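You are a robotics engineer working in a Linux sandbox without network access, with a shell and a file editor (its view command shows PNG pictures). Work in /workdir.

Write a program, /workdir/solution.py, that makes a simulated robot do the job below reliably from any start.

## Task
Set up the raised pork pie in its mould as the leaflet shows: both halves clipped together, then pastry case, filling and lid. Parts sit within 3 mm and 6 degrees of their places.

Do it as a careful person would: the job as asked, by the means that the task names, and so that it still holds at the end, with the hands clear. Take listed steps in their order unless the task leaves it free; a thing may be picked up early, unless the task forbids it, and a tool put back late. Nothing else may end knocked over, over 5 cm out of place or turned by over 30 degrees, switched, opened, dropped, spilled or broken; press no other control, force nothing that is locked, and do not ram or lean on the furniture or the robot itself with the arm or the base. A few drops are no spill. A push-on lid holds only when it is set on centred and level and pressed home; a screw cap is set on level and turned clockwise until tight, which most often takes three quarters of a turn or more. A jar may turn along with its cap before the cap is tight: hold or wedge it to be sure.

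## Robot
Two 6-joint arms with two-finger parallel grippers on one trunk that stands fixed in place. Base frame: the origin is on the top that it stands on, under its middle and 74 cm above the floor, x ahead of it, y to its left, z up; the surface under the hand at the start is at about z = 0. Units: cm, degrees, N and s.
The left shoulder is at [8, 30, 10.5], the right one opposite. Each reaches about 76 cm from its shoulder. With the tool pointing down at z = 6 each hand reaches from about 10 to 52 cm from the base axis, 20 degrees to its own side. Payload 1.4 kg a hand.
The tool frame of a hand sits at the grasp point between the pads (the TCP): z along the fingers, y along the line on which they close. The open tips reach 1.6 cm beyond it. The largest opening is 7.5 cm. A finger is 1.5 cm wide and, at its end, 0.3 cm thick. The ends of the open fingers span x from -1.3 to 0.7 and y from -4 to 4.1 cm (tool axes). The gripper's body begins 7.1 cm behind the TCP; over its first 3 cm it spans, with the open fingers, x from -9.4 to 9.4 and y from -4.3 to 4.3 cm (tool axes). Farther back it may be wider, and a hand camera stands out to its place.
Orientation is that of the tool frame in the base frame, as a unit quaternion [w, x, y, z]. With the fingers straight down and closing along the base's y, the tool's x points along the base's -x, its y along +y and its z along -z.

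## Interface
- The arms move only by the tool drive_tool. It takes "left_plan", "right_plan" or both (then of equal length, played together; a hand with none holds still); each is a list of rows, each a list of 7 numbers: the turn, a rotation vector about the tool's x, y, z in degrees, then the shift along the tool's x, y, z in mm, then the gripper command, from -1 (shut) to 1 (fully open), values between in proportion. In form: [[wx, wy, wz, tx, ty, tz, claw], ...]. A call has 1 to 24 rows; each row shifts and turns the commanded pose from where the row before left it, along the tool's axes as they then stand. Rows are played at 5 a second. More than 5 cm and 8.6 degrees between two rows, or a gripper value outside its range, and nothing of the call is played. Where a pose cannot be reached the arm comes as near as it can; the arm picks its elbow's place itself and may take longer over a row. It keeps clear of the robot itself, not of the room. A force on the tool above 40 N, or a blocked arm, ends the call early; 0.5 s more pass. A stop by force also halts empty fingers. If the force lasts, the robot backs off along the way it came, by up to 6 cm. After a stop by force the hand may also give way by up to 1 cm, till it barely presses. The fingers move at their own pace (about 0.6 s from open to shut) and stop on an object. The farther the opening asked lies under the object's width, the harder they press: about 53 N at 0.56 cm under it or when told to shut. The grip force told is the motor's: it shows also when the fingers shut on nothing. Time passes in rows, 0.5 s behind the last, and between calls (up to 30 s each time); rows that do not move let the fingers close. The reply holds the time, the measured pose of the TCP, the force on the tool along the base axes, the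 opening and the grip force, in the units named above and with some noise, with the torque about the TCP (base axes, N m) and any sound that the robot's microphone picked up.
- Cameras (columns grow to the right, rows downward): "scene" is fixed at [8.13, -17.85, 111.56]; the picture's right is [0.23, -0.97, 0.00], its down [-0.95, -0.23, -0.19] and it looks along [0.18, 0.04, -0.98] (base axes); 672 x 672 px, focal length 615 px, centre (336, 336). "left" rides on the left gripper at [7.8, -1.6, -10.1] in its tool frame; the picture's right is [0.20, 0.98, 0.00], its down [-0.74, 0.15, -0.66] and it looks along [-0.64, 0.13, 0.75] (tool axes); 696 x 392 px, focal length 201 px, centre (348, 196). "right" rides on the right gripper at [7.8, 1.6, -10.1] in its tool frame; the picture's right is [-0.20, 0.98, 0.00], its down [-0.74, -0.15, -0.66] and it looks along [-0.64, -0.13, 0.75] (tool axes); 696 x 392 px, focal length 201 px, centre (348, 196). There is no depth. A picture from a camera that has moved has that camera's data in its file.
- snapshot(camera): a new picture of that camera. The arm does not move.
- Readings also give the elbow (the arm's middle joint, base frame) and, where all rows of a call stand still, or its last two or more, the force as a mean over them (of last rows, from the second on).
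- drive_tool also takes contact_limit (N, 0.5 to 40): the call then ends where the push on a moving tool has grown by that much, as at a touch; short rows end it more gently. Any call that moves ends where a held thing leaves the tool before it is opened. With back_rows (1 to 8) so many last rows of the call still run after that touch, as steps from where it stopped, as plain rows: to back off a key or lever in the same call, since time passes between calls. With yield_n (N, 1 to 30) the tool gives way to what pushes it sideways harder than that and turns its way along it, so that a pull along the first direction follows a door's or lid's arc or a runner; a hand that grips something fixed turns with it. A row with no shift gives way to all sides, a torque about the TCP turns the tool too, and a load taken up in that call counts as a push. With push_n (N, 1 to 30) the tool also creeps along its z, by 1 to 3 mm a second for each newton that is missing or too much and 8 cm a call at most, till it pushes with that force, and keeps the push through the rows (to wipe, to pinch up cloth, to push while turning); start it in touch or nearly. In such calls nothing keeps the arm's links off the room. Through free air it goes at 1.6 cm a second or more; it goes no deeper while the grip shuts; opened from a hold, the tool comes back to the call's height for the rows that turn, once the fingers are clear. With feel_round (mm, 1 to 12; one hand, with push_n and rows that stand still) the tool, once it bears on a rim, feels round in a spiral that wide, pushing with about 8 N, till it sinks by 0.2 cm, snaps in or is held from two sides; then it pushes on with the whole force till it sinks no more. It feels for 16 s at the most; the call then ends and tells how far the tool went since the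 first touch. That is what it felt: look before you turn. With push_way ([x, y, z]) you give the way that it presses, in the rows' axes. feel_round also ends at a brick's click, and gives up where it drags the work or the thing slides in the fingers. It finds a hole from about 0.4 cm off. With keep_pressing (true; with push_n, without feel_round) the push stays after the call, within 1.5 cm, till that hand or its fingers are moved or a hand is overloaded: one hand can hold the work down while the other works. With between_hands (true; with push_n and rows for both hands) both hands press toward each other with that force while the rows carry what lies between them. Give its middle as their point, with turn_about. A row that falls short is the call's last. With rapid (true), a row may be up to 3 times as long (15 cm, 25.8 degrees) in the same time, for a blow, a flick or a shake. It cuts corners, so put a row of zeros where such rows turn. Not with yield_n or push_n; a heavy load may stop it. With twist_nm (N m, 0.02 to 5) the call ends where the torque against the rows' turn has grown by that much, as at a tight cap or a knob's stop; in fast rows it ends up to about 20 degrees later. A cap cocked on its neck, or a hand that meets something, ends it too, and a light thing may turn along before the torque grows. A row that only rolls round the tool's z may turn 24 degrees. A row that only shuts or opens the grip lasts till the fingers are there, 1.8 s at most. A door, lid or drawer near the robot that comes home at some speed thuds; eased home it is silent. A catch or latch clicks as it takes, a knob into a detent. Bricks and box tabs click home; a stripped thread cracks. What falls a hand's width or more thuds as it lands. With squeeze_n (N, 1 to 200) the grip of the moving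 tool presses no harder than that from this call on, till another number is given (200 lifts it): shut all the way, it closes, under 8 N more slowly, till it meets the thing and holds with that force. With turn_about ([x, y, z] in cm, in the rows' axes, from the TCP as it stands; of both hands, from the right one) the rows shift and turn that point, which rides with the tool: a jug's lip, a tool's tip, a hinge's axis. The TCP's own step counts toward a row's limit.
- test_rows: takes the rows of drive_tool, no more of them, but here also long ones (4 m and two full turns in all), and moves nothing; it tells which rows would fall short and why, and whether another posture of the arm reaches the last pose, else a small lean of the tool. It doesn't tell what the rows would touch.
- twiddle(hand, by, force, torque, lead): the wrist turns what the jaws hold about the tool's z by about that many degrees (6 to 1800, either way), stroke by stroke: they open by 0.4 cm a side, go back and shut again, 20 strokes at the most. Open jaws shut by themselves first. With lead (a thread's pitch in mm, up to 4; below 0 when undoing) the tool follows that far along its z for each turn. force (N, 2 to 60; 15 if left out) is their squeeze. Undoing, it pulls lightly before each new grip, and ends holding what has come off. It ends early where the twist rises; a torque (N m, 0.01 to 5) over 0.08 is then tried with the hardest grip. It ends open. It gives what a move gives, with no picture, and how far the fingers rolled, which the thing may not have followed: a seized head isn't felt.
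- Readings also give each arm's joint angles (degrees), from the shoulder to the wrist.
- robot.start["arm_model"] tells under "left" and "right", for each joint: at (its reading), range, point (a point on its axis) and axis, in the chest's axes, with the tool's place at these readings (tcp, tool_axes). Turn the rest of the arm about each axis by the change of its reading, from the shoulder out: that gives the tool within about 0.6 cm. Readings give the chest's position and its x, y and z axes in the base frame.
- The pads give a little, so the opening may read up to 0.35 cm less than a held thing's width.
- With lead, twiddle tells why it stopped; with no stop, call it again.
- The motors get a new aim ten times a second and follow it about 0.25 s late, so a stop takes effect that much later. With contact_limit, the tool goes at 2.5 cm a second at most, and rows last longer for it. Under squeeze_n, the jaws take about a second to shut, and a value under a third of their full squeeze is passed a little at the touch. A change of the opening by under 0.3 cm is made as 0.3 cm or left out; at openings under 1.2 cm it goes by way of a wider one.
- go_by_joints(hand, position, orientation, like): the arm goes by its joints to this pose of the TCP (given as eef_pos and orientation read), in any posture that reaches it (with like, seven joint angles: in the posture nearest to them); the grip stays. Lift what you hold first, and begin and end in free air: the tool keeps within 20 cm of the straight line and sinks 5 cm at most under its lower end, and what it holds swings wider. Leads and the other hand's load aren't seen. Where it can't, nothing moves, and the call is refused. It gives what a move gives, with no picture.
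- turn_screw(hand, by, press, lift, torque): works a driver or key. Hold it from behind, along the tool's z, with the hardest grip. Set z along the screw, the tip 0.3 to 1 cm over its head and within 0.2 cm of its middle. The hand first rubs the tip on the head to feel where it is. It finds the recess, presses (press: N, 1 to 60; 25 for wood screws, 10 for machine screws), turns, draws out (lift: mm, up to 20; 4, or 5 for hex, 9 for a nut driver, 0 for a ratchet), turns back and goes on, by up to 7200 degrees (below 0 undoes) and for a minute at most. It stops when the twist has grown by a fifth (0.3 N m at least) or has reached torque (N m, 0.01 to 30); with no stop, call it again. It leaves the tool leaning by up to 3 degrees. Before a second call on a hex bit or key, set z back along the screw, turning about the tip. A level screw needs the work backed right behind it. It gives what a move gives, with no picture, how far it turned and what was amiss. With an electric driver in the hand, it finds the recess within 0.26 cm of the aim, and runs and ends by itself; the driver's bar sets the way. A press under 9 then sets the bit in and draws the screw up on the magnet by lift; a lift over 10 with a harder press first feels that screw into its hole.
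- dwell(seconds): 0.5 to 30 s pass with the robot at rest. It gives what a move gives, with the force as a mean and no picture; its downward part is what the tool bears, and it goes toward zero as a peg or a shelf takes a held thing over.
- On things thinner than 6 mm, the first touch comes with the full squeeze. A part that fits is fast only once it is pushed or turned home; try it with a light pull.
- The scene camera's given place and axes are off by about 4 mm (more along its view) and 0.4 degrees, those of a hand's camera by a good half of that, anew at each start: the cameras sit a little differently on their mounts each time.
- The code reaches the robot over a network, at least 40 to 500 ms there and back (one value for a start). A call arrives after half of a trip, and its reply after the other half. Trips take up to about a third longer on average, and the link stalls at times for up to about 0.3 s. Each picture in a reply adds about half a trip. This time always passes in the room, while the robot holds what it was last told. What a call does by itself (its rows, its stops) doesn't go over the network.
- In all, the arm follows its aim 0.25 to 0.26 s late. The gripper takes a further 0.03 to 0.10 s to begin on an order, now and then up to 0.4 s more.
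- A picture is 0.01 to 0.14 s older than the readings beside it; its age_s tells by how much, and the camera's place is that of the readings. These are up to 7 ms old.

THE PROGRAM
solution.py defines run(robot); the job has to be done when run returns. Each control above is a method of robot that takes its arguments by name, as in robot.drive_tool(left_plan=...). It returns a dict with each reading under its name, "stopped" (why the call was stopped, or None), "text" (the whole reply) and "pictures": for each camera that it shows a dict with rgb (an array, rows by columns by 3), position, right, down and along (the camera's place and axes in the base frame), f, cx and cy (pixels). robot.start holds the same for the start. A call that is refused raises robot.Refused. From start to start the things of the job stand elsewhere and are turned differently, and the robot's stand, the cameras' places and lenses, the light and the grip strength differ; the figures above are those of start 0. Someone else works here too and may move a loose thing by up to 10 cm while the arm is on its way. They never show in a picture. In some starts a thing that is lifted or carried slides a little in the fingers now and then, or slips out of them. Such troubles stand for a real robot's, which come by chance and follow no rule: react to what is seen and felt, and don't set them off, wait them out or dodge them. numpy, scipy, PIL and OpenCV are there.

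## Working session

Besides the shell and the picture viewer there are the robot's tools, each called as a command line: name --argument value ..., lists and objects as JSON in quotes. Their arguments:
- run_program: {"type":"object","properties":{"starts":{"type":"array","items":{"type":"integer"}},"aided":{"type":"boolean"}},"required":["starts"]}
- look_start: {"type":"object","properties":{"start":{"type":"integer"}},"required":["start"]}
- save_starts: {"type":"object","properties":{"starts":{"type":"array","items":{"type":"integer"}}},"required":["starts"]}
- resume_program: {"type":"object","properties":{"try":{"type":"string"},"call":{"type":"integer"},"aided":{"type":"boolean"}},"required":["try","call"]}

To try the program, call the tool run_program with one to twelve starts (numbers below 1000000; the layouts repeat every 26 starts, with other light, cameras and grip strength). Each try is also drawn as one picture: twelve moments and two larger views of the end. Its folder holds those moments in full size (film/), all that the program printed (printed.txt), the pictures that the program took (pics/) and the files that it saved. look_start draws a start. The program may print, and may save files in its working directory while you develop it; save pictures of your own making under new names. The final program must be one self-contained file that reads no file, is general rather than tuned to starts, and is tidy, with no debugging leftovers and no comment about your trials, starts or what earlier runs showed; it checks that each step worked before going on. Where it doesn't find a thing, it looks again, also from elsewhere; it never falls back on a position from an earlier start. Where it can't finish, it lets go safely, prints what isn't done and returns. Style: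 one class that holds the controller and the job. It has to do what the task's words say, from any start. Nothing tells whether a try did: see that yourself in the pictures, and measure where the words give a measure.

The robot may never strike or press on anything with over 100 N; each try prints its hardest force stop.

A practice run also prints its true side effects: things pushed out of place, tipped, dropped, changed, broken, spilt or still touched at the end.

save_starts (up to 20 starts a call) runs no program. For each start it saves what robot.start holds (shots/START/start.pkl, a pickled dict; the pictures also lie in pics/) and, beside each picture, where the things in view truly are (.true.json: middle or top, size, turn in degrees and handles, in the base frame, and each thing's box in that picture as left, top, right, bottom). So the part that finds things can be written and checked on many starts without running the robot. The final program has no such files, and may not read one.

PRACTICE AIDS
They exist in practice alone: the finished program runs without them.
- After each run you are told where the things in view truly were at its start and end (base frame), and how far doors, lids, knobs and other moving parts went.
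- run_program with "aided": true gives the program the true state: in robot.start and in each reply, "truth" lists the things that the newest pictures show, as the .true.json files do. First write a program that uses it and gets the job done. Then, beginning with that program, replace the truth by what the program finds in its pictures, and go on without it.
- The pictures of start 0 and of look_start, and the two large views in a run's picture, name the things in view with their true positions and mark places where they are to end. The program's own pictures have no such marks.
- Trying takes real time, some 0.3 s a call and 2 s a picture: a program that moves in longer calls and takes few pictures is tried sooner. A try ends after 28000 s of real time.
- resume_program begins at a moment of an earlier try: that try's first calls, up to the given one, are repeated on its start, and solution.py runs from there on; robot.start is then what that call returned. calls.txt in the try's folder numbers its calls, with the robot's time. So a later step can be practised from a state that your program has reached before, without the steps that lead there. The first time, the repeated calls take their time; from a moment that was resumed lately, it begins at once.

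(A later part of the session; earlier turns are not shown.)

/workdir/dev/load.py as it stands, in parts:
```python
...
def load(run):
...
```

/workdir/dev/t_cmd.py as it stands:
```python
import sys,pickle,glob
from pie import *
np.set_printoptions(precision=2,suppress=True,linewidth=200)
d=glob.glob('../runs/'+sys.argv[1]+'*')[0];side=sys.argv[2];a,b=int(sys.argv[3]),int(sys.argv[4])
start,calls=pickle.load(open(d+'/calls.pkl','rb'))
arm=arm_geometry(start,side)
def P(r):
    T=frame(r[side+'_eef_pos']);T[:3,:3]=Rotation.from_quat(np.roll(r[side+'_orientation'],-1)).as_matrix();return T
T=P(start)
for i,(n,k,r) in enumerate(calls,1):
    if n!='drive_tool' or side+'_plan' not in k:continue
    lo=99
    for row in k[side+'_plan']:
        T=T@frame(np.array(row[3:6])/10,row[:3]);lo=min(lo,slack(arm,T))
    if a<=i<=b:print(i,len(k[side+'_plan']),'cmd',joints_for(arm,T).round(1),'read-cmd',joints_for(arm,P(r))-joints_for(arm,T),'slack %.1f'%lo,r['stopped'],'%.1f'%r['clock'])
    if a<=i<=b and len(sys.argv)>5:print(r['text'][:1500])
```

run_program --starts '[2013,2018,2019,2021,2023,276]' --aided true

```text
start 2013: the program ran to its end; ended at 1771 s after 646 calls; force stops 0; side effects: none; picture: runs/097_start2013/film.png
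truly, at the start (base frame, cm): mould half middle [27.2, -3.0, 4.1], turned -90.0 degrees; mould half middle [42.9, -18.6, 4.1], turned 95.0 degrees; mould clip middle [19.5, -9.0, 4.3], turned -90.0 degrees; mould clip middle [19.5, -35.0, 4.3], turned -90.0 degrees; pastry case middle [38.2, -38.2, 4.3], turned 165.0 degrees; pork filling middle [15.7, -42.1, 3.6], turned 149.0 degrees; pastry lid middle [28.5, -42.0, 3.7], turned -90.0 degrees; mould base middle [29.0, -22.0, 1.9], turned -90.0 degrees; red prep board middle [29.0, -22.0, 1.8], turned -90.0 degrees
truly, at the end (base frame, cm): mould half middle [30.8, -21.8, 4.4], turned -90.0 degrees; mould half middle [27.4, -21.9, 4.4], turned 90.0 degrees; mould clip middle [29.0, -15.6, 4.6], turned 91.0 degrees; mould clip middle [23.1, 1.7, 4.3], turned -21.0 degrees; pastry case middle [38.2, -38.2, 4.3], turned 165.0 degrees; pork filling middle [15.7, -42.1, 3.6], turned 149.0 degrees; pastry lid middle [28.5, -42.0, 3.7], turned -90.0 degrees
Setback: the mould half has slipped out.
Setback: the hand cannot be lined up.
Setback: the mould clip keeps moving.
Setback: the mould clip keeps moving.
Setback: the mould clip keeps moving.
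Setback: the mould clip keeps moving.
Setback: the mould clip keeps moving.
Setback: the mould clip keeps moving.
Setback: the mould clip keeps moving.
Setback: the mould clip keeps moving.
Setback: the mould clip keeps moving.
Setback: the mould clip keeps moving.
Setback: the mould clip keeps moving.
Setback: the mould clip keeps moving.
Setback: the mould clip keeps moving.
Setback: the mould clip keeps moving.
Setback: the mould clip keeps moving.
Setback: the mould clip keeps moving.
Setback: the mould clip keeps moving.
Not in place: mould clip, pastry case, pork filling, pastry lid.

start 2018: the program ran to its end; ended at 757 s after 336 calls; force stops 0; side effects: none; picture: runs/097_start2018/film.png
truly, at the start (base frame, cm): mould half middle [35.9, -12.2, 4.1], turned -105.0 degrees; mould half middle [45.6, -17.8, 4.1], turned 80.0 degrees; mould clip middle [24.5, -24.0, 4.3], turned -90.0 degrees; mould clip middle [24.5, -50.0, 4.3], turned -90.0 degrees; pastry case middle [45.3, -56.1, 4.3], turned -174.0 degrees; pork filling middle [46.8, -66.4, 3.1], turned 62.0 degrees; pastry lid middle [33.5, -57.0, 3.7], turned -90.0 degrees; mould base middle [34.0, -37.0, 1.9], turned -90.0 degrees; red prep board middle [34.0, -37.0, 1.8], turned -90.0 degrees
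truly, at the end (base frame, cm): mould half middle [32.2, -37.1, 4.4], turned 90.0 degrees; mould clip middle [33.9, -30.9, 4.6], turned 90.0 degrees; mould clip middle [33.9, -43.2, 4.6], turned -90.0 degrees; pastry case middle [34.0, -36.9, 5.0], turned 90.0 degrees; pastry lid middle [34.1, -37.0, 8.6], turned -91.0 degrees; mould base middle [34.0, -37.0, 1.9], turned -90.0 degrees; red prep board middle [34.0, -37.0, 1.8], turned -90.0 degrees
The pie is set up.

start 2019: the program ran to its end; ended at 893 s after 343 calls; force stops 0; side effects: none; picture: runs/097_start2019/film.png
truly, at the start (base frame, cm): mould half middle [26.5, 21.0, 3.7], turned -80.0 degrees; mould half middle [44.4, 1.9, 4.1], turned -115.0 degrees; mould clip middle [24.5, 6.0, 4.3], turned -90.0 degrees; mould clip middle [24.5, -20.0, 4.3], turned -90.0 degrees; pastry case middle [43.2, -21.4, 4.3], turned 104.0 degrees; pork filling middle [25.5, -36.9, 3.0], turned -101.0 degrees; pastry lid middle [33.5, -27.0, 3.7], turned -90.0 degrees; mould base middle [34.0, -7.0, 1.9], turned -90.0 degrees; red prep board middle [34.0, -7.0, 1.8], turned -90.0 degrees; pork pie leaflet middle [64.1, -3.6, 13.3], turned -86.0 degrees
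truly, at the end (base frame, cm): mould half middle [35.6, -7.0, 4.4], turned -89.0 degrees; mould half middle [32.3, -7.0, 4.4], turned 91.0 degrees; mould clip middle [33.8, -0.9, 4.6], turned 91.0 degrees; mould clip middle [34.0, -13.0, 4.6], turned -91.0 degrees; pastry case middle [34.0, -7.0, 5.0], turned -90.0 degrees; pastry lid middle [34.1, -7.0, 8.6], turned -90.0 degrees
The pie is set up.

start 2021: the program ran to its end; ended at 951 s after 385 calls; force stops 0; side effects: none; picture: runs/097_start2021/film.png
truly, at the start (base frame, cm): mould half middle [24.9, 26.3, 4.1], turned 157.0 degrees; mould half middle [44.9, 23.3, 4.1], turned -45.0 degrees; mould clip middle [24.5, 16.0, 4.3], turned -90.0 degrees; mould clip middle [24.5, -10.0, 4.3], turned -90.0 degrees; pastry case middle [44.3, -19.5, 4.3], turned -25.0 degrees; pork filling middle [32.0, -27.5, 2.9], turned 85.0 degrees; pastry lid middle [33.5, -17.0, 3.7], turned -90.0 degrees; mould base middle [34.0, 3.0, 1.9], turned -90.0 degrees; red prep board middle [34.0, 3.0, 1.8], turned -90.0 degrees; pork pie leaflet middle [63.0, -6.0, 13.3], turned -85.0 degrees
truly, at the end (base frame, cm): mould half middle [32.4, 2.9, 4.4], turned 89.0 degrees; mould half middle [35.7, 3.0, 4.4], turned -91.0 degrees; mould clip middle [34.1, 9.2, 4.6], turned 90.0 degrees; mould clip middle [34.0, -3.2, 4.6], turned -90.0 degrees; pastry case middle [34.0, 3.0, 5.0], turned 89.0 degrees; pork filling middle [34.1, 3.1, 4.8], turned 90.0 degrees; pastry lid middle [34.2, 3.1, 8.6], turned -90.0 degrees
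The pie is set up.

start 2023: the program ran to its end; ended at 1055 s after 422 calls; force stops 0; side effects: none; picture: runs/097_start2023/film.png
truly, at the start (base frame, cm): mould half middle [40.7, 24.9, 1.7], turned 168.0 degrees; mould half middle [44.1, 9.3, 4.1], turned -177.0 degrees; mould clip middle [24.5, 6.0, 4.3], turned -90.0 degrees; mould clip middle [24.5, -20.0, 4.3], turned -90.0 degrees; pastry case middle [43.5, -27.0, 4.3], turned -90.0 degrees; pork filling middle [24.2, -14.4, 3.6], turned -3.0 degrees; pastry lid middle [33.5, -27.0, 3.7], turned -90.0 degrees; mould base middle [34.0, -7.0, 1.9], turned -90.0 degrees; red prep board middle [34.0, -7.0, 1.8], turned -90.0 degrees; pork pie leaflet middle [64.7, -11.9, 13.3], turned -95.0 degrees
truly, at the end (base frame, cm): mould half middle [32.3, -7.0, 4.4], turned 89.0 degrees; mould half middle [35.7, -7.0, 4.4], turned -91.0 degrees; mould clip middle [34.1, -0.9, 4.6], turned 90.0 degrees; mould clip middle [33.9, -13.2, 4.6], turned -91.0 degrees; pastry case middle [33.9, -7.0, 5.0], turned -90.0 degrees; pork filling middle [33.8, -7.0, 4.8], turned 88.0 degrees; pastry lid middle [34.0, -7.0, 8.6], turned -91.0 degrees
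The mould clip is 0.2 cm and 1 degrees off its place.
The pie is set up.

start 276: the program ran to its end; ended at 1737 s after 569 calls; force stops 0; side effects: none; picture: runs/097_start276/film.png
truly, at the start (base frame, cm): mould half middle [35.9, -12.2, 4.1], turned -105.0 degrees; mould half middle [45.6, -17.8, 4.1], turned 80.0 degrees; mould clip middle [24.5, -24.0, 4.3], turned -90.0 degrees; mould clip middle [24.5, -50.0, 4.3], turned -90.0 degrees; pastry case middle [45.3, -56.1, 4.3], turned -174.0 degrees; pork filling middle [46.8, -66.4, 3.1], turned 62.0 degrees; pastry lid middle [33.5, -57.0, 3.7], turned -90.0 degrees; mould base middle [34.0, -37.0, 1.9], turned -90.0 degrees; red prep board middle [34.0, -37.0, 1.8], turned -90.0 degrees
truly, at the end (base frame, cm): mould half middle [32.2, -37.1, 4.4], turned 90.0 degrees; mould half middle [35.6, -37.0, 4.4], turned -90.0 degrees; mould clip middle [33.9, -30.8, 4.6], turned 90.0 degrees; mould clip middle [33.9, -43.1, 4.6], turned -90.0 degrees; pastry case middle [34.0, -36.9, 5.0], turned 90.0 degrees; pork filling middle [49.8, -68.7, 2.3], turned 51.0 degrees; pastry lid middle [33.5, -57.0, 3.7], turned -90.0 degrees
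Setback: the pork filling is not where it was.
Setback: the pork filling is not where it was.
Setback: the pork filling cannot be reached.
Setback: the pork filling is not in sight.
Setback: the pork filling cannot be reached.
Setback: the pork filling is not in sight.
Setback: the pork filling cannot be reached.
Setback: the pork filling is not in sight.
Setback: the pork filling cannot be reached.
Setback: the pork filling is not in sight.
Setback: the pork filling cannot be reached.
Setback: the pork filling is not in sight.
Setback: the pork filling cannot be reached.
Setback: the pork filling is not in sight.
Setback: the pork filling cannot be reached.
Setback: the pork filling is not in sight.
FAILED SystemExit('too many setbacks')
```

```bash
cd /workdir; grep -h '!!' runs/097_*/dev.log | cut -c1-150 | head -30; grep -n "SETBACK" runs/097_start2013/dev.log | head -5; cat tools/log.sh
```

```text
379  !! SYNC [ 0.07 -0.2   0.55 -0.24  0.03  0.07] None
485  !! SYNC [-0.05 -0.09  0.38 -0.14 -0.09 -0.06] None
564  !! SYNC [ 0.02  0.01  0.36 -0.01 -0.03  0.01] None
208  !! SYNC [-0.02  0.27 -0.51  0.4  -0.08 -0.04] None
211  !! SYNC [ 0.05  0.09 -0.51  0.17 -0.07  0.15] None
 24  !! SYNC [-0.   -0.25  0.46 -0.33 -0.01 -0.01] None
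164  !! SYNC [ 0.1  -0.08  0.37 -0.13  0.07 -0.02] None
  7  !! SYNC [-0.02  0.19 -0.39  0.29  0.07  0.07] None
179  !! SYNC [-0.05 -0.03  0.41 -0.22  0.01 -0.05] None
232  !! SYNC [ 0.14  0.29 -0.65  0.28  0.03  0.13] None
248  !! SYNC [ 0.02 -0.23  0.99 -0.33  0.09  0.08] None
18: 24  SETBACK the mould half has slipped out 
140:150  SETBACK the hand cannot be lined up 
249:259  SETBACK the mould clip keeps moving 
317:319  SETBACK the mould clip keeps moving 
342:340  SETBACK the mould clip keeps moving 
#!/bin/sh
# log.sh run from to : compact log
awk -v a=${2:-0} -v b=${3:-99999} '$1>=a && $1<=b' runs/$1*/dev.log | grep -v "${SKIP:-glide\|nudge\|stay}" | sed 's/look \([rl]\) fix/\1/; s/ brd//; s/  */ /g; s/-0\.0\([] |)]\)/0\1/g; s/0\.0\([] |)]\)/0\1/g;s/\([^0-9]\)0\./\1./g' | cut -c1-${W:-200}
```

```bash
cd /workdir && grep -n "take filling" runs/097_start276/dev.log | head -3; n=$(grep -n "take filling" runs/097_start276/dev.log | head -1 | cut -d: -f1); sed -n "$((n-1)),$((n+60))p" runs/097_start276/dev.log | cut -c1-170
```

```text
241:245  take filling right 21.0 [0.12 0.17 3.66|-40.6 -30.1 -87.5] aside [-49.  51.  54.  48. -31. -15.]
246:249  take filling right 15.7 [-0.00 0.18 3.66|-35.2 -35.2 -84.9] aside [-52.  53.  53.  48. -38. -12.]
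264:267  take filling right 16.4 [-0.00 0.18 3.66|-35.2 -35.2 -84.9] aside [-52.  50.  57.  45. -37. -11.]
245  stock filling off [1. 1. 0.] 13 (26, 23)
245  take filling right 21.0 [0.12 0.17 3.66|-40.6 -30.1 -87.5] aside [-49.  51.  54.  48. -31. -15.]
247   glide r 2 [ 47. -68.  10.] miss [ 0.01 -0.27  0.52]
248  !! SYNC [ 0.02 -0.23  0.99 -0.33  0.09  0.08] None
249  look r fix 0.19 brd 0.47
249  inspect filling 0.24 [28.39 12.41 1.56|38.5 2.9 156.0] e(-0.5 0.1 0.3 7 27/23)
249  take filling right 15.7 [-0.00 0.18 3.66|-35.2 -35.2 -84.9] aside [-52.  53.  53.  48. -38. -12.]
250   glide r 1 [ 46. -67.   8.] miss [ 0.08  0.01 -0.47]
251  look r fix 0.37 brd 0.46 filling 0.52/1.0[28.48 12.11 160.4] e(-0.7 -0.0 0.3 9 27/23)
252   glide r 1 [ 46. -68.   8.] miss [0.06 0.01 0.36]
253  look r fix 0.07 brd 0.52 filling 0.47/1.0[28.46 12.16 158.3] e(-0.7 0.0 0.3 7 27/23)
254   nudge J2 0.00(+1.20) J3 0.00(-1.67) J4 0.35(+0.65) J5 1.01(-0.89) J6 2.20(-0.28)
255   nudge J2 0.00(-0.27) J3 0.00(+1.85) J4 0.49(-1.16) J5 0.80(+0.01)
256   nudge J2 -0.76(+0.52) J3 0.00(-0.54) J4 0.00(+0.58) J5 -0.20(+0.29)
257  look r fix 0.07 brd 0.51 filling 0.51/1.0[28.48 12.15 157.5] e(-0.8 0.0 0.3 6 27/23)
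258   nudge J2 0.00(+0.16) J3 0.00(-1.33) J4 -0.53(+0.60) J6 1.90(+0.08)
259   nudge J2 0.00(+0.48) J3 0.58(-1.18) J4 0.00(+0.86)
260  look r fix 0.08 brd 0.47 filling 0.53/1.0[28.47 12.20 157.1] e(-0.7 0.0 0.3 6 26/23)
261   glide r 1 [ 47. -66.   5.] miss [-0.21  0.28 -1.12]
262  look r fix 0.30 brd 0.83 filling 0.22/0.9[28.47 12.20 157.1] e(-0.7 0.6 0.4 11 26/20)
262  SETBACK the pork filling is not where it was 
263   glide r 1 [ 46. -68.   7.] miss [0.05 0.07 0.49]
265   glide r 3 [-11. -51.  16.] miss [ 0.1   0.03 -0.24]
267  stock filling off [-0.  1.  0.] 16 (26, 21)
267  take filling right 16.4 [-0.00 0.18 3.66|-35.2 -35.2 -84.9] aside [-52.  50.  57.  45. -37. -11.]
269   glide r 3 [ 46. -69.  10.] miss [-0.22 -0.17 -0.08]
271  look r fix 0.19 brd 0.56
271  inspect filling 0.33 [29.06 12.77 1.02|27.5 5.0 140.8] e(-0.2 0.1 -0.1 0 21/21)
271  take filling right 15.8 [-0.00 0.18 3.66|-35.2 -35.2 -84.9] aside [-48.  45.  66.  36. -20.   3.]
272   glide r 1 [ 47. -67.   7.] miss [-0.32  0.21 -1.33]
273  look r fix 0.08 brd 0.85 filling 0.05/1.0[29.06 12.77 141.1] e(-3.1 1.9 0.6 0 21/90)
273  SETBACK the pork filling is not where it was 
274   glide r 1 [ 45. -68.  10.] miss [ 0.06 -0.23  0.77]
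276   glide r 3 [-11. -51.  16.] miss [ 0.06 -0.18 -0.07]
278  stock filling off [ 1.  1. -0.] -9 (0, 90)
278  take filling NONE
280   glide r 2 [ 46. -64.  12.] miss [ 0.04 -0.16  0.15]
282  look r fix 0.11 brd 0.78
282  inspect filling 0.38 [30.23 14.49 2.27|40.2 102.2 102.2] e(0.2 0.1 -0.0 -4 90/90)
282  take filling NONE
282  SETBACK the pork filling cannot be reached 
283   glide r 1 [ 46. -64.  17.] miss [-0.13  0.11  0.03]
285   glide r 2 [-11. -51.  16.] miss [ 0.2   0.06 -0.45]
287  stock filling MISSING
287  HUNT filling
288   glide r 1 [ 23. -51.  16.] miss [ 0.08  0.18 -0.28]
290  stock filling MISSING
291  look r fix 0.17 brd 0.86
292   glide r 1 [ 33. -30.  16.] miss [ 0.2  -0.08  0.32]
294  stock filling MISSING
295  look r fix 0.07 brd 0.88
296   glide r 1 [23. -9. 16.] miss [-0.06  0.09 -0.19]
298  stock filling MISSING
299  look r fix 0.65 brd 0.74
301   glide r 2 [-11. -51.  16.] miss [ 0.13 -0.15 -0.03]
304   glide l 2 [23. 51. 16.] miss [-0.17 -0.06 -0.16]
306  stock filling MISSING
307  look l fix 0.22 brd 0.73
308   glide l 2 [33. 30. 16.] miss [ 0.06 -0.27 -0.08]
310  stock filling MISSING
311  look l fix 0.00 brd 0.00
312   glide l 1 [23.  9. 16.] miss [ 0.07 -0.23  0.1 ]
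```

```bash
cd /workdir/dev && python3 t_cmd.py 097_start276 right 244 276 | cut -c1-130; cd ..; n=$(grep -n "^150  SETBACK" runs/097_start2013/dev.log | cut -d: -f1); sed -n "$((n-32)),$((n+8))p" runs/097_start2013/dev.log | cut -c1-150
```

```text
246 24 cmd [-56.7  46.3  45.5  56.6 -30.1 -18.7] read-cmd [-0.32  0.1  -1.14  0.85  0.59  0.23] slack 5.1 None 636.0
247 14 cmd [-51.9  52.9  38.8  58.1 -31.5 -19.1] read-cmd [-0.19 -0.03 -1.38  0.64  0.12 -0.13] slack 10.5 None 639.6
250 14 cmd [-53.8  54.1  45.2  53.5 -37.7 -15.6] read-cmd [ 0.25 -0.12 -0.16 -0.15  0.59 -0.02] slack 12.2 None 647.0
252 14 cmd [-54.1  57.7  37.1  59.2 -38.6 -19.1] read-cmd [ 0.28 -0.98  0.97 -0.87  0.71  0.43] slack 8.9 None 651.2
254 10 cmd [-54.1  57.7  37.1  58.9 -37.2 -16.9] read-cmd [ 0.29  0.22 -0.7   0.41 -0.56  0.13] slack 9.1 None 654.8
255 10 cmd [-54.1  57.7  37.1  59.6 -36.7 -16.9] read-cmd [ 0.21 -0.05  1.15 -0.95 -0.28  0.19] slack 9.1 None 657.6
256 10 cmd [-54.1  57.6  37.1  59.6 -36.9 -16.9] read-cmd [ 0.19 -0.2   0.62 -0.37  0.    0.1 ] slack 9.1 None 660.5
258 10 cmd [-54.1  57.6  37.1  58.9 -36.9 -15.1] read-cmd [ 0.17 -0.04 -0.71  0.36 -0.08  0.29] slack 9.1 None 663.9
259 11 cmd [-54.1  57.6  37.5  58.9 -36.9 -15.1] read-cmd [ 0.2   0.44 -1.62  1.22  0.02  0.25] slack 7.4 None 667.0
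261 22 cmd [-52.4  49.   60.8  40.9 -35.8 -13.1] read-cmd [-0.24  0.87 -0.11 -0.08 -0.75  0.01] slack 10.1 None 672.8
263 17 cmd [-54.5  52.5  47.2  52.8 -37.1 -15.3] read-cmd [ 0.39 -1.28  1.55 -1.3   0.68  0.63] slack 18.9 None 677.6
264 24 cmd [-88.9  28.3  67.3  66.3 -21.3 -11. ] read-cmd [ 0.44  0.55 -0.02 -0.6  -0.25  0.01] slack 13.5 None 683.2
265 22 cmd [-130.7   10.8   84.5   84.3    0.1   -2.4] read-cmd [ 0.12 -0.72  0.64 -0.47 -0.16 -0.2 ] slack 3.5 None 688.5
268 24 cmd [-73.1  37.6  58.5  57.7 -29.9 -14.9] read-cmd [-0.14 -0.78  0.59  0.16  0.74  0.57] slack 4.7 None 696.0
269 19 cmd [-55.1  52.7  42.3  54.7 -37.3 -16.3] read-cmd [-0.08 -0.64 -0.03 -0.    0.4   0.08] slack 14.0 None 700.6
272 20 cmd [-50.   43.3  62.4  39.9 -20.4  -1.3] read-cmd [-0.14  0.67  0.5   0.03 -0.18 -0.05] slack 15.6 None 709.4
274 16 cmd [-51.7  45.2  51.5  50.2 -21.5  -3.1] read-cmd [ 0.15 -0.61  0.2  -0.31  0.47  0.36] slack 23.2 None 714.0
275 24 cmd [-100.5   20.2   74.8   69.9   -8.5   -3.9] read-cmd [ 0.02  0.67 -0.05 -0.59 -0.64  0.04] slack 16.0 None 719.6
276 19 cmd [-130.6   10.5   84.2   84.4    0.1   -2.2] read-cmd [ 0.21 -0.33  0.34 -0.5  -0.09 -0.14] slack 3.5 None 724.4
119  fingers 0 -> 1.12 53.1 N
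120   glide r 1 [ 20. -34.  11.] miss [ 0.1   0.01 -0.16]
121  look r fix 0.10 brd 0.77 held 0.35 at [14.24 -9.61 3.95|-5.4 -19.8 -3.9] e(0.0 -0.3 0.9 1 20/3) Fz-1.2 SLID[0.11 -0.00 0.28|0.0 -4.0 0.0]
122   glide r 2 [ 29. -27.  14.] miss [-0.05 -0.28 -0.14]
123   grip 1.12 53.3 sag [ 0.15  0.21 -0.16  0.24  0.34  0.11]
124  look r fix 0.08 brd 0.81 held 0.41 at [6.53 0.13 6.93|-0.4 -1.2 0.5] e(-0.1 -0.5 0.7 -0 1/19) Fz-0.4 base 0.68/0.5[0.03 0.01 0.0] base 0.68/0.5[0
125   glide r 1 [ 29. -28.  13.] miss [-0.1  -0.15  0.31]
126  look r fix 0.10 brd 0.81 held 0.32 at [6.47 0.25 6.37|2.2 -0.3 0.9] e(-0.2 -0.6 0.8 -1 2/20) Fz3.9 base 0.72/0.6[0.04 0.00 0.0] base 0.72/0.6[0.0
127   nudge J2 0.79(-0.41) J4 0.00(-0.19) J5 0.00(-0.32)
128   nudge J2 0.64(-0.52) J4 0.00(-0.28) J5 0.00(-0.16) J6 -1.95(+0.06)
129   nudge J1 0.00(+0.16) J3 0.43(-0.28) J5 0.19(-0.49)
130  look r fix 0.10 brd 0.82 held 0.35 at [6.26 0.47 6.65|2.7 0.1 2.4] e(-0.2 -0.6 1.0 -2 3/21) Fz4.8 SLID[0.02 -0.00 -0.30|-0.0 -0.0 0.0] base 0.62/
131   glide r 1 [ 29. -28.  13.] miss [0.11 0.15 0.55]
132  look r fix 0.02 brd 0.81 held 0.34 at [6.23 0.46 6.41|2.2 0.6 0.6] e(-0.2 -0.6 0.8 -1 2/21) Fz7.6 SLID[-0.02 -0.00 0.25|0.0 -0.0 -0.0] base 0.68/
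133   nudge J3 0.37(-0.31) J4 0.00(-0.19) J5 0.71(-0.74)
134   nudge J1 0.00(-0.18) J3 0.46(-0.32) J5 0.70(-0.80)
135   nudge J2 0.00(+0.16) J3 0.44(-0.66) J5 0.62(-0.51)
136  look r fix 0.08 brd 0.81 held 0.34 at [6.22 0.48 6.40|2.2 0.6 0.3] e(-0.1 -0.5 0.8 -2 2/21) Fz8.8 base 0.68/0.6[-0.05 0.00 0.1] base 0.68/0.6[-0.
137   nudge J3 0.39(-0.35) J5 0.76(-0.86)
138   nudge J1 0.00(+0.15) J3 0.42(-0.45) J5 0.82(-0.71)
139   nudge J3 0.40(-0.30) J5 0.86(-0.90)
140  look r fix 0.03 brd 0.82 held 0.39 at [5.89 0.51 6.70|2.5 4.6 0.4] e(-0.2 -0.4 1.1 -1 5/21) Fz8.0 SLID[-0.05 -0.00 -0.33|0.0 4.0 0.0] base 0.68/0
141   glide r 1 [ 29. -28.  13.] miss [0.1  0.56 0.65]
142  look r fix 0.05 brd 0.82 held 0.39 at [5.82 0.53 6.47|2.9 1.6 0.3] e(-0.1 -0.4 0.9 -2 3/18) Fz10.0 SLID[-0.01 0.00 0.25|-0.0 -0.0 -0.0] base 0.65
143   glide r 1 [ 29. -27.  13.] miss [0.19 0.47 0.41]
144  look r fix 0.02 brd 0.80 held 0.39 at [5.80 0.54 6.51|2.4 1.8 0.4] e(-0.2 -0.4 0.9 -2 3/18) Fz7.3 SLID[0.00 0.00 -0.05|-0.0 0.0 0.0] base 0.65/0.
145   glide r 1 [ 29. -28.  13.] miss [0.2  0.49 0.44]
146  look r fix 0.01 brd 0.81 held 0.37 at [5.81 0.54 6.51|2.4 1.6 0.2] e(-0.2 -0.4 0.9 -1 3/18) Fz8.3 base 0.67/0.5[-0.03 0.02 0.2] base 0.67/0.5[-0.
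147   glide r 1 [ 29. -28.  13.] miss [0.2  0.44 0.43]
148  look r fix 0.04 brd 0.82 held 0.41 at [5.81 0.53 6.52|2.2 1.6 0.4] e(-0.2 -0.4 0.9 -2 3/18) Fz7.3 base 0.65/0.6[-0.02 0.02 0.1] base 0.65/0.6[-0.
149   glide r 1 [ 29. -28.  13.] miss [0.16 0.44 0.48]
150  look r fix 0.06 brd 0.81 held 0.39 at [5.81 0.54 6.50|2.5 1.6 0.4] e(-0.2 -0.4 0.9 -2 3/18) Fz7.6 base 0.64/0.6[-0.01 0.04 0.2] base 0.64/0.6[-0.
150  SETBACK the hand cannot be lined up 
151   glide r 1 [ 29. -27.  19.] miss [ 0.03 -0.04 -0.54]
153   glide r 2 [28. -4.  9.] miss [ 0.12 -0.   -0.23]
154   grip 1.12 53.5 sag [-0.11 -0.24  0.11 -0.24 -0.13 -0.18]
155  look r fix 0.22 brd 0.85 held 0.35 at [-18.00 0.34 2.42|0.5 -0.7 90.2] e(0.4 -0.1 1.0 -1 1/15) Fz-0.5
156   glide r 1 [28. -4.  8.] miss [ 0.03 -0.15  0.33]
157  look r fix 0.03 brd 0.85 held 0.39 at [-17.77 0.05 0.79|-0.4 -0.8 89.9] e(0.3 -0.1 0.7 0 1/16) Fz2.7 SLID[0.00 -0.00 0.25|-0.0 0.0 -0.0]
158   nudge J2 1.52(-1.36)
159  fingers 2.4 -> 2.42 0.0 N
```

```bash
cd /workdir; SKIP=nudge W=170 tools/log.sh 097_start2013 95 119; echo ...; W=150 tools/log.sh 097_start2013 160 259 | grep -v "^[0-9]* [rl] \|grip"; ls runs/097_start2013/ov | tr '\n' ' ' | cut -c1-600
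```

```text
 96 r .06 .88 held .45 at [.03 -.08 .40|-1.8 4.2 179.8] e(0 -.1 .1 -0 3/2) Fz1.1 base .66/.7[.00 -.05 .3] base .66/.7[.00 -.05 .3] half .39/.7[.04 .10 .1]
 98 r .01 .89 held .49 at [-.04 .02 .21|0 2.1 179.5] e(0 0 -.2 -0 1/2) Fz1.8 SLID[.04 -.00 .25|0 0 0] base .68/.7[-.01 -.05 .3] base .68/.7[-.01 -.05 .3] half .38/.7[.04 
100 fingers 1.45 -> 1.45 0 N
101 glide r 1 [ 26. -23. 10.] miss [.36 .13 .14]
102 r .05 .88 base .68/.6[-.00 .02 .1] e(0 0 -.1 0 0/0)
102 inspect half .54 [-.06 -.04 1.81|-.1 -.1 -179.1] e(-.1 -.1 0 1 0/0)
102 unmoved half s.49 [.01 .32 .30|0 0 .3]
102 SEATED half True s.44 .07 .8 [-.05 -.06 .30|0 0 -179.2] TRUE hal(-.1 .25 0 0/0) hal(-.1 .05 0 0/0)
105 glide r 3 [-11. -51. 17.] miss [.2 .04 .11]
107 stock
108 take clip right 10.1 [-.78 .00 5.30|0 0 0] [-33. -26. 137. 68. . 59.]
110 glide r 2 [ 19. -34. 13.] miss [ .07 -.25 -.01]
112 r 1.29 .80
112 facing x [-. -1. .3] z [.1 .3 1. ] s.40
112 inspect clip .37 [14.14 -9.80 2.74|-4.3 -15.8 -2.5] e(-.1 -.4 1.1 -2 16/0)
113 take clip right 11.3 [-.78 .00 5.30|0 0 0] [-14. -27. 135. 73. 16. 79.]
114 glide r 1 [ 20. -34. 11.] miss [ .05 .15 -.03]
115 r .09 .75 clip .36/1.0[13.93 -9.80 -3.4] e(-.1 -.2 1.1 -3 16/0)
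116 glide r 1 [ 19. -34. 8.] miss [-.06 .07 .09]
117 r .11 .80 clip .38/1.0[13.88 -9.79 -4.3] e(-.1 -.1 1.1 -4 16/0)
118 r .04 .80 clip .38/1.0[13.93 -9.83 -4.4] e(-.1 -.2 1.1 -4 16/0)
119 fingers 0 -> 1.12 53.1 N
...
165 stock clip off [-3. . 2.] -14 (0, 90)
165 take half right 1.0 [-5.56 -.00 5.28|15.7 0 179.3] TRUE-UP [ 33. . 116. 59. -8. -57.]
170 inspect half .76 [.07 .32 2.42|-.1 .2 .5] e(-.2 -.2 .6 -1 0/0)
170 SEATED half False s.66 .66 .2 [.10 .26 .90|-.1 .1 .1] TRUE hal(-.1 .45 0 1/0) hal(-.1 -.05 0 0/0)
170 take half right 2.4 [.68 3.20 4.58|15.7 0 179.3] [ 19. 1. 115. 61. -10. -72.]
173 inspect half .53 [-.01 .38 1.81|0 .1 0] e(-.1 -.1 0 -1 0/0)
173 SEATED half False s.43 .36 .3 [-.02 .36 .30|0 0 -.3] TRUE hal(-.1 .45 0 1/0) hal(-.1 -.05 0 0/0)
173 take half right 1.0 [-5.56 -.00 5.28|15.7 0 179.3] TRUE-UP [ 33. 1. 115. 59. -8. -56.]
176 inspect half .70 [-.21 .44 1.81|0 0 1.2] e(-.1 .1 0 -0 0/0)
176 SEATED half False s.60 .44 .8 [-.19 .38 .30|0 -.1 .8] TRUE hal(-.1 .45 0 1/0) hal(-.1 -.05 0 0/0)
191 fingers 0 -> .42 52.8 N
193 fingers 1.62 -> 1.62 .1 N
195 inspect half .64 [-.24 .16 1.81|0 .1 1.1] e(-.1 .1 0 1 0/0)
195 SEATED half True s.54 .25 .7 [-.21 .09 .30|0 0 .7] TRUE hal(-.1 .15 0 0/0) hal(-.1 .05 0 0/0)
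200 stock clip off [-3. . 2.] -15 (0, 90)
200 take half right 1.0 [5.56 .00 5.28|0 -10 0] TRUE-UP [ 34. -. 116. 59. -8. -56.]
205 inspect half .60 [-.09 -.11 1.81|.1 0 179.7] e(-.2 0 0 -1 0/0)
205 SEATED half True s.50 .20 .7 [-.07 -.18 .30|0 0 179.3] TRUE hal(-.1 .15 0 0/0) hal(-.1 .05 0 0/0)
210 stock clip off [-3. . 2.] -15 (0, 90)
210 take clip right 8.3 [-.61 .00 5.38|0 -10 0] [48. 16. 98. 59. 7. 47.]
214 facing x [-. -. -1.] z [ 1. -. -.] s.54
214 inspect clip .54 [-17.86 -.36 2.30|-68.7 69.7 68.7] e(0 -.1 0 69 90/90)
214 take clip right 20.8 [-1.18 .00 .61|0 -100 0] aside [ 47. 19. 102. 52. 7. 47.]
217 facing x [ . -. -1.] z [-1. . -.] s.44
217 inspect clip .47 [-17.78 5.30 2.30|69.9 68.9 -69.9] e(.1 -.1 0 73 90/90)
217 take clip right 3.1 [-1.17 -.00 5.02|-87.3 0 157.4] aside [ 55. 9. 118. 35. 26. 52.]
225 fingers 0 -> 1.12 53.5 N
236 fingers 2.4 -> 2.4 0 N
243 stock clip off [-. . .] 1 (0, 180)
243 take clip right 12.1 [-.61 .00 5.38|0 -10 0] [61. 20. 93. 66. 10. 81.]
247 facing x [ .9 -.4 . ] z [ . -. -1.] s.36
247 inspect clip .35 [-23.46 -5.77 7.10|152.1 96.2 0] e(.1 -.2 0 -4 180/180)
247 take clip right 30.7 [-1.14 .12 .59|-3.9 -126.8 -7.8] aside [ 89. 36. 97. 67. 51. -60.]
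251 facing x [ 1. -.3 -. ] z [-. -. 1.] s.54
251 inspect clip .53 [-23.63 -5.89 1.50|0 0 73.7] e(0 -.1 0 5 0/180)
251 take clip right 12.0 [-.61 .00 5.38|0 -10 0] [61. 20. 93. 65. 10. 77.]
255 facing x [.9 .3 .3] z [ .4 -.2 -.9] s.31
255 inspect clip .37 [-24.90 -7.83 7.98|-96.4 -141.2 -35.9] e(-.9 .8 1.1 45 156/180)
255 take clip right 24.1 [-.00 1.40 2.25|-87.3 -87.3 -55.6] aside [ 39. 3. 142. 3. -41. 110.]
259 facing x [ .9 -.4 . ] z [-. -. 1.] s.62
259 inspect clip .63 [-23.73 -5.91 1.50|0 0 68.2] e(0 0 0 -1 0/180)
259 take clip right 12.2 [-.61 .00 5.38|0 -10 0] [61. 20. 92. 66. 10. 83.]
259 SETBACK the mould clip keeps moving 
009.jpg 014.jpg 016.jpg 018.jpg 020.jpg 023.jpg 031.jpg 036.jpg 038.jpg 040.jpg 042.jpg 045.jpg 048.jpg 050.jpg 052.jpg 056.jpg 060.jpg 065.jpg 070.jpg 072.jpg 074.jpg 077.jpg 080.jpg 084.jpg 086.jpg 090.jpg 092.jpg 096.jpg 098.jpg 102.jpg 107.jpg 112.jpg 115.jpg 117.jpg 118.jpg 121.jpg 124.jpg 126.jpg 130.jpg 132.jpg 136.jpg 140.jpg 142.jpg 144.jpg 146.jpg 148.jpg 150.jpg 155.jpg 157.jpg 165.jpg 170.jpg 173.jpg 176.jpg 178.jpg 180.jpg 184.jpg 188.jpg 190.jpg 192.jpg 195.jpg 200.jpg 205.jpg 210.jpg 214.jpg 217.jpg 219.jpg 221.jpg 223.jpg 224.jpg 227.jpg 232.jpg 234.jpg 243.jpg 247.jpg 251.jpg 
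```

```bash
cd /workdir; python3 - <<'E'
import cv2,numpy as np,pickle
st,calls=pickle.load(open('runs/097_start2013/calls.pkl','rb'))
rows=[]
for k in (112,247,251):
    ov=cv2.imread(f'runs/097_start2013/ov/{k}.jpg');raw=cv2.resize(calls[k-1][2]['pictures']['right']['rgb'][...,::-1],None,fx=2,fy=2,interpolation=cv2.INTER_CUBIC)
    rows.append(np.vstack([raw[120:560,480:940],ov[120:560,480:940]]))
cv2.imwrite('/tmp/v.png',np.hstack(rows))
E
cat src/c_vision.py
```

```text
# ---------------------------------------------------------------- pictures

def white_balance(rgb):
    """Gains that make the light, nearly colourless parts of a picture grey."""
    pixels = rgb[::4, ::4].reshape(-1, 3).astype(np.float32)
    bright = pixels.max(1)
    pale = pixels[(bright > 70) & (bright < 245) & (pixels.min(1) > 0.65 * bright)]
    gains = np.median(pale.mean(1, keepdims=True) / pale, axis=0) if len(pale) > 50 else np.ones(3)
    return gains.astype(np.float32)


def view_of(picture, gains):
    """A picture with its camera.

    `riders` (in the camera's frame) and `blockers` hide what is behind them; a `mask` does, too.
    """
    pose = frame(picture['position'])
    u, _, w = np.linalg.svd(np.array([picture['right'], picture['down'], picture['along']]).T)
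    pose[:3, :3] = u @ w
    image = cv2.GaussianBlur(picture['rgb'].astype(np.float32) * gains, (0, 0), 0.6)
    return Record(pose=pose, focal=picture['f'], image=image, riders=[], blockers=[], mask=None,
                  centre=np.array([picture['cx'], picture['cy']]) - 0.5)


def pixels_of(view, points):
    """Where points of the camera's frame lie in the picture."""
    return points[..., :2] / np.maximum(points[..., 2:], 0.5) * view.focal + view.centre


def sample(image, pixels):
    pixels = pixels.astype(np.float32)
    return cv2.remap(image, pixels[..., 0], pixels[..., 1], cv2.INTER_LINEAR,
                     borderMode=cv2.BORDER_REPLICATE)


def hidden_by(mesh, pose, points):
    """Which points lie behind the mesh; both are given in the camera's frame."""
    hidden = np.zeros(len(points), bool)
    near = norm(np.cross(unit(points), apply(pose, mesh.middle))) < mesh.radius
    if near.any():
        facing = mesh.normals @ inv(pose)[:3, 3] - mesh.levels > 1e-3
        triangles = apply(pose, mesh.corners)[mesh.faces[facing]]
        shares = np.linalg.inv(triangles.transpose(0, 2, 1)).reshape(-1, 3) @ points[near].T
        shares = shares.reshape(len(triangles), 3, near.sum())
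        behind = shares.sum(1) > 1 + 0.12 / norm(points[near])
        hidden[near] = ((shares.min(1) > 0) & behind).any(0)
    return hidden


def in_sight(view, points, blockers):
    """Which points of the room show in the picture."""
    to_camera = inv(view.pose)
    points = apply(to_camera, points)
    pixels = pixels_of(view, points)
    limits = np.array(view.image.shape[1::-1]) - 4
    shown = (points[:, 2] > 2) & (pixels > 3).all(1) & (pixels < limits).all(1)
    if view.mask is not None:
        shown[shown] = view.mask[tuple(pixels[shown].round().astype(int).T[::-1])] > 0
    for mesh, pose in view.riders + [(mesh, to_camera @ pose) for mesh, pose in blockers]:
        shown[shown] = ~hidden_by(mesh, pose, points[shown])
    return shown


def outline(view, mesh, pose, step=3.0):
    """Points, `step` pixels apart, and directions along the edges that face the camera."""
    eye = apply(inv(pose), view.pose[:3, 3])
    facing = (mesh.normals @ eye > mesh.levels)[mesh.sides]
    drawn = facing[:, 0] != facing[:, 1]
    if not mesh.rim_only:
        drawn |= mesh.sharp & facing.any(1)
    starts, ends = mesh.corners[mesh.edges[drawn]].transpose(1, 0, 2)
    lengths = norm(ends - starts) * view.focal / np.maximum(norm((starts + ends) / 2 - eye), 8)
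    along = np.r_[0, np.cumsum(lengths)]
    marks = np.arange(step / 2, along[-1], step)
    edge = np.searchsorted(along, marks) - 1
    points = starts[edge] + ((marks - along[edge]) / lengths[edge])[:, None] * (ends - starts)[edge]
    directions = unit(ends - starts)[edge]
    outward = mesh.normals[mesh.sides[drawn]].sum(1)[edge]
    directions[(np.cross(points - eye, directions) * outward).sum(1) < 0] *= -1
    unhidden = ~hidden_by(mesh, inv(view.pose) @ pose, apply(inv(view.pose) @ pose, points))
    return points[unhidden], directions[unhidden]


def edge_normals(view, pose, points, directions):
    """The outline's points in the camera's frame, and its outward normals in the picture."""
    pose = inv(view.pose) @ pose
    points = apply(pose, points)
    return points, unit(np.cross(points, directions @ pose[:3, :3].T)[:, :2])


def nearest_edges(view, pixels, normals, reach, cue):
    """How far along each normal the best edge lies, and how clear it is (0 to 1)."""
    steps = np.arange(-2 * reach - 3, 2 * reach + 3.01, 0.5)
    line = pixels[:, None] + steps[:, None] * normals[:, None]
    aside = normals[:, None, ::-1] * (1, -1)
    colours = sum(sample(view.image, line + side * aside) for side in (-1, 0, 1)) / 3
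    slope = norm(colours[:, 2:] - colours[:, :-2])
    before, here, after = slope[:, 2:-4], slope[:, 3:-3], slope[:, 4:-2]
    clarity = here / (here + 8) * ((here >= before) & (here > after) & (here > 2.5))
    if cue:
        clarity = clarity * cue(colours[:, :-8], colours[:, 8:])
    steps = steps[4:-4]
    best = np.arange(len(pixels)), (clarity * np.exp(-0.5 * (steps / reach) ** 2)).argmax(1)
    curve = np.minimum(before[best] - 2 * here[best] + after[best], -1e-3)
    between = np.clip(0.25 * (before[best] - after[best]) / curve, -0.25, 0.25)
    return steps[best[1]] + between, clarity[best]


def body(mesh, pose, doubt, pivot=None, start=None):
    """An unknown pose: `doubt` is its spread along and about the axes of the pivot frame."""
    if pivot is None:
        pivot = frame(apply(pose, mesh.middle))
    return Record(mesh=mesh, guess=pose, pose=pose if start is None else start, pivot=pivot,
                  weight=1 / np.square(doubt), support=0.0, shown=0.0, agreement=np.zeros(0),
                  rates=np.zeros((0, 6)))


def pixel_rates(view, mover, points, normals):
    """How far the points move along the normals for each cm and degree of the mover."""
    to_pivot = inv(mover.pivot) @ view.pose
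    rates = np.c_[normals, -(normals * points[:, :2]).sum(1) / points[:, 2]]
    rates = rates * (view.focal / points[:, 2:]) @ to_pivot[:3, :3].T
    return np.c_[rates, np.radians(np.cross(apply(to_pivot, points), rates))]


def fit(view, bodies, reaches, camera=None):
    """Moves the bodies, and the camera if it is given as one, till outlines and edges agree.

    Each body is left with its `support` by edges and the share of its outline that is `shown`.
    """
    movers = bodies + ([camera] if camera else [])
    weights = np.concatenate([mover.weight for mover in movers])
    for turn, reach in enumerate(reaches):
        if turn % 3 == 0:
            for one in bodies:
                points, directions = outline(view, one.mesh, one.pose)
                others = [(other.mesh, other.pose) for other in bodies if other is not one]
                shown = in_sight(view, apply(one.pose, points), view.blockers + others)
                one.outline = points[shown], directions[shown]
                one.shown, one.support = shown.sum() / max(len(shown), 1), 0.0
        seen, rates, offsets, clarities = [], [], [], []
        for index, one in enumerate(bodies):
            if len(one.outline[0]) < 4:
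                continue
            points, normals = edge_normals(view, one.pose, *one.outline)
            offset, clarity = nearest_edges(view, pixels_of(view, points), normals, reach,
                                            one.mesh.cue)
            rate = np.zeros((len(points), len(weights)))
            rate[:, 6 * index:6 * index + 6] = pixel_rates(view, one, points, normals)
            if camera:
                rate[:, -6:] = -pixel_rates(view, camera, points, normals)
            seen.append(one)
            rates.append(rate)
            offsets.append(offset)
            clarities.append(clarity)
        if not seen:
            return
        rate, offset, clarity = (np.concatenate(rows) for rows in (rates, offsets, clarities))
        strays = [inv(one.pivot) @ one.pose @ inv(one.guess) @ one.pivot for one in movers]
        stray = np.concatenate([np.r_[pose[:3, 3], rotvec(pose)] for pose in strays])
        step = np.zeros(len(weights))
        for scale in (1, 0.6, 0.4):
            trust = clarity / (reach * (1 + ((offset - rate @ step) / (scale * reach)) ** 2)) ** 2
            step = np.linalg.solve((rate.T * trust) @ rate + np.diag(weights),
                                   (rate.T * trust) @ offset - weights * stray)
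        for mover, move in zip(movers, step.reshape(-1, 6)):
            mover.pose = mover.pivot @ frame(move[:3], move[3:]) @ inv(mover.pivot) @ mover.pose
        if camera:
            view.pose = camera.pose
        for one, rate, offset, clarity in zip(seen, rates, offsets, clarities):
            one.agreement = clarity * np.exp(-0.5 * ((offset - rate @ step) / 0.7) ** 2)
            one.support, one.rates = one.agreement.mean(), rate


def tint_share(view, tint, points):
    """How many of the points that show have the colour."""
    points = points[in_sight(view, points, view.blockers)]
    if not len(points):
        return 0.0
    pixels = pixels_of(view, apply(inv(view.pose), points))
    return float(tint(sample(view.image, pixels[None])).mean())


def unexplained(view, known, floors):
    """A mask of the picture without the known things, the floors' borders and other long lines.

    The floors are the board, and after it what lies flat on it.
    """
    mask = np.ones(view.image.shape[:2], np.float32)
    to_camera = inv(view.pose)
    for mesh, pose in view.riders + [(mesh, to_camera @ pose) for mesh, pose in known]:
        corners = apply(pose, mesh.corners)
        if corners[:, 2].min() > 1:
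            hull = cv2.convexHull(pixels_of(view, corners).round().astype(np.int32))
            cv2.fillConvexPoly(mask, hull, 0)
    for mesh, pose in floors:
        border = apply(to_camera @ pose, outline(view, mesh, pose, step=1.5)[0])
        for pixel in pixels_of(view, border[border[:, 2] > 1]).round().astype(int).tolist():
            cv2.circle(mask, pixel, 1, 0, -1)
    length = 17 * view.focal / min(norm((floors[0][1] - view.pose)[:3, 3]), 1.3 * view.pose[2, 3])
    lines = cv2.HoughLinesP(cv2.Canny(np.clip(view.image, 0, 255).astype(np.uint8), 25, 50), 1,
                            math.pi / 720, int(0.5 * length), None, length, 6)
    for x0, y0, x1, y1 in [] if lines is None else lines.reshape(-1, 4).tolist():
        cv2.line(mask, (x0, y0), (x1, y1), 0, 2)
    return cv2.erode(mask, np.ones((3, 3)))


def edge_maps(view, blur):
    """How clear the edges are in each of eight directions."""
    dx, dy = (cv2.Sobel(view.image, cv2.CV_32F, *order) / 8 for order in ((1, 0), (0, 1)))
    slopes = np.array([norm(dx * math.cos(angle) + dy * math.sin(angle))
                       for angle in np.arange(8) * math.pi / 8])
    strongest = slopes.max(0) + 1e-6
    clarity = ramp(slopes / strongest, 0.75, 0.97) * ramp(strongest, 2, 16) ** 0.7 * view.mask
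    return np.array([cv2.GaussianBlur(layer, (0, 0), blur) for layer in clarity.astype(np.float32)])


def likely_poses(view, kind, spots, spacing, at_rest, count):
    """The poses near the spots, standing or lying, that best explain edges and colours."""
    to_camera = inv(view.pose)
    scale = view.focal / norm(np.mean(spots, axis=0) - view.pose[:3, 3])
    edges = edge_maps(view, blur=max(1.0, 0.22 * scale))
    tint = kind.tint(view.image) * view.mask
    limits = np.array(tint.shape[::-1]) - 1

    def lookup(points, offsets):
        pixels = pixels_of(view, points + (offsets @ to_camera[:3, :3].T)[:, None])
        return tuple(np.clip(pixels.round().astype(int), 0, limits).transpose(2, 0, 1)[::-1])

    promise = (cv2.GaussianBlur(edges.sum(0), (0, 0), 2 * scale)
               * cv2.GaussianBlur(tint, (0, 0), 2 * scale))
    promise = promise[lookup(apply(to_camera, [(0, 0, 3)]), spots)][:, 0]
    edges -= 0.7 * edges.mean(0)
    grid = square_grid(spacing / 2, 0.4)
    inner = kind.points[::len(kind.points) // 25]
    found = []
    for spot, rest in itertools.product(spots[np.argsort(-promise)[:4 * count]], kind.rests):
        for yaw in range(0, 360 // len(kind.twins if rest[2, 2] > 0.5 else kind.flips), 10):
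            flat = frame(spot, (0, 0, yaw)) @ rest @ frame(-kind.centre)
            poses = [at_rest(kind, flat)]
            if spacing > 2 and not is_flat(poses[0]):
                poses.append(set_on(kind.mesh, flat, BOARD_TOP))
            for pose in poses:
                rim = outline(view, kind.mesh, pose, 0.6 * scale)
                points, normals = edge_normals(view, pose, *rim)
                layers = np.round(np.arctan2(*normals.T[::-1]) * 8 / math.pi).astype(int) % 8
                scores = edges[(layers, *lookup(points, grid))].sum(1) / max(len(points), 1)
                scores *= 0.1 + tint[lookup(apply(to_camera @ pose, inner), grid)].mean(1)
                found.append((scores.max(), frame(grid[scores.argmax()]) @ pose))
    best = []
    for _, pose in sorted(found, key=lambda entry: -entry[0]):
        if all(gap > 1.5 or angle > 25 for gap, angle in (apart(pose, other) for other in best)):
            best.append(pose)
            if len(best) == count:
                break
    return best


def rated_fit(view, kind, guess, doubt, reach):
    """A guess refined by edges up to `reach` cm off, with a `rating` between 0 and 1."""
    scale = view.focal / norm(guess[:3, 3] - view.pose[:3, 3])
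    found = body(kind.mesh, guess, doubt)
    fit(view, [found], np.maximum(1, reach * scale * np.array([1, 0.7, 0.5, 0.3, 0.15, 0])))
    inner = apply(found.pose, kind.mesh.middle + 0.92 * (kind.points[::7] - kind.mesh.middle))
    found.tinted = min(1, tint_share(view, kind.tint, inner) / kind.tinted)
    found.rating = found.support * min(1, found.shown / 0.6) * found.tinted
    return found


def colours_on(view, pose, points):
    return sample(view.image, pixels_of(view, apply(inv(view.pose) @ pose, points)))


def is_pale_brass(colour):
    return ramp(colour[..., 1] / (colour[..., 0] + 1), 0.55, 0.75) * is_brass(colour)


def clip_looks(view, pose):
    """How well a clip at this pose explains the picture, by its dark slot and its nearer end.

    The cap mirrors the light if it is on top and is of one colour otherwise; the foot is open.
    """
    eye = apply(inv(pose), view.pose[:3, 3])
    side, end = np.sign(eye[0]), np.sign(eye[2] - 2.8)
    stripes = [np.linspace((0.8 * side, y, 2.5), (0.8 * side, y, 4.8), 8) for y in (0, -0.45, 0.45)]
    middle, *flanks = colours_on(view, pose, stripes).mean((1, 2)) + 1
    merit = -0.15 * side * ramp(1 - middle / min(flanks), 0.08, 0.3)
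    face = square_grid(1, 0.5) * (0.5, 0.33, 0) + (2.8 + 2.8 * end) * UP
    colours = colours_on(view, pose, [face])[0]
    if abs(pose[2, 2]) > 0.7:
        corners = colours_on(view, pose, [oblong(-0.65, 0.65, -0.45, 0.45, face[0, 2])])
        capped = ramp(is_pale_brass(colours).mean(), 0.15, 0.6)
        return merit + 0.2 * is_pale_brass(corners).mean() + 0.3 * end * (capped - 0.5)
    capped = ramp(norm(colours.std(0)) / (norm(colours.mean(0)) + 10), 0.17, 0.1)
    telling = (ramp(abs(unit(eye - face.mean(0))[2]), 0.35, 0.6)
               * in_sight(view, apply(pose, face), view.blockers).all())
    return merit + 0.3 * telling * end * (capped - 0.5)
```

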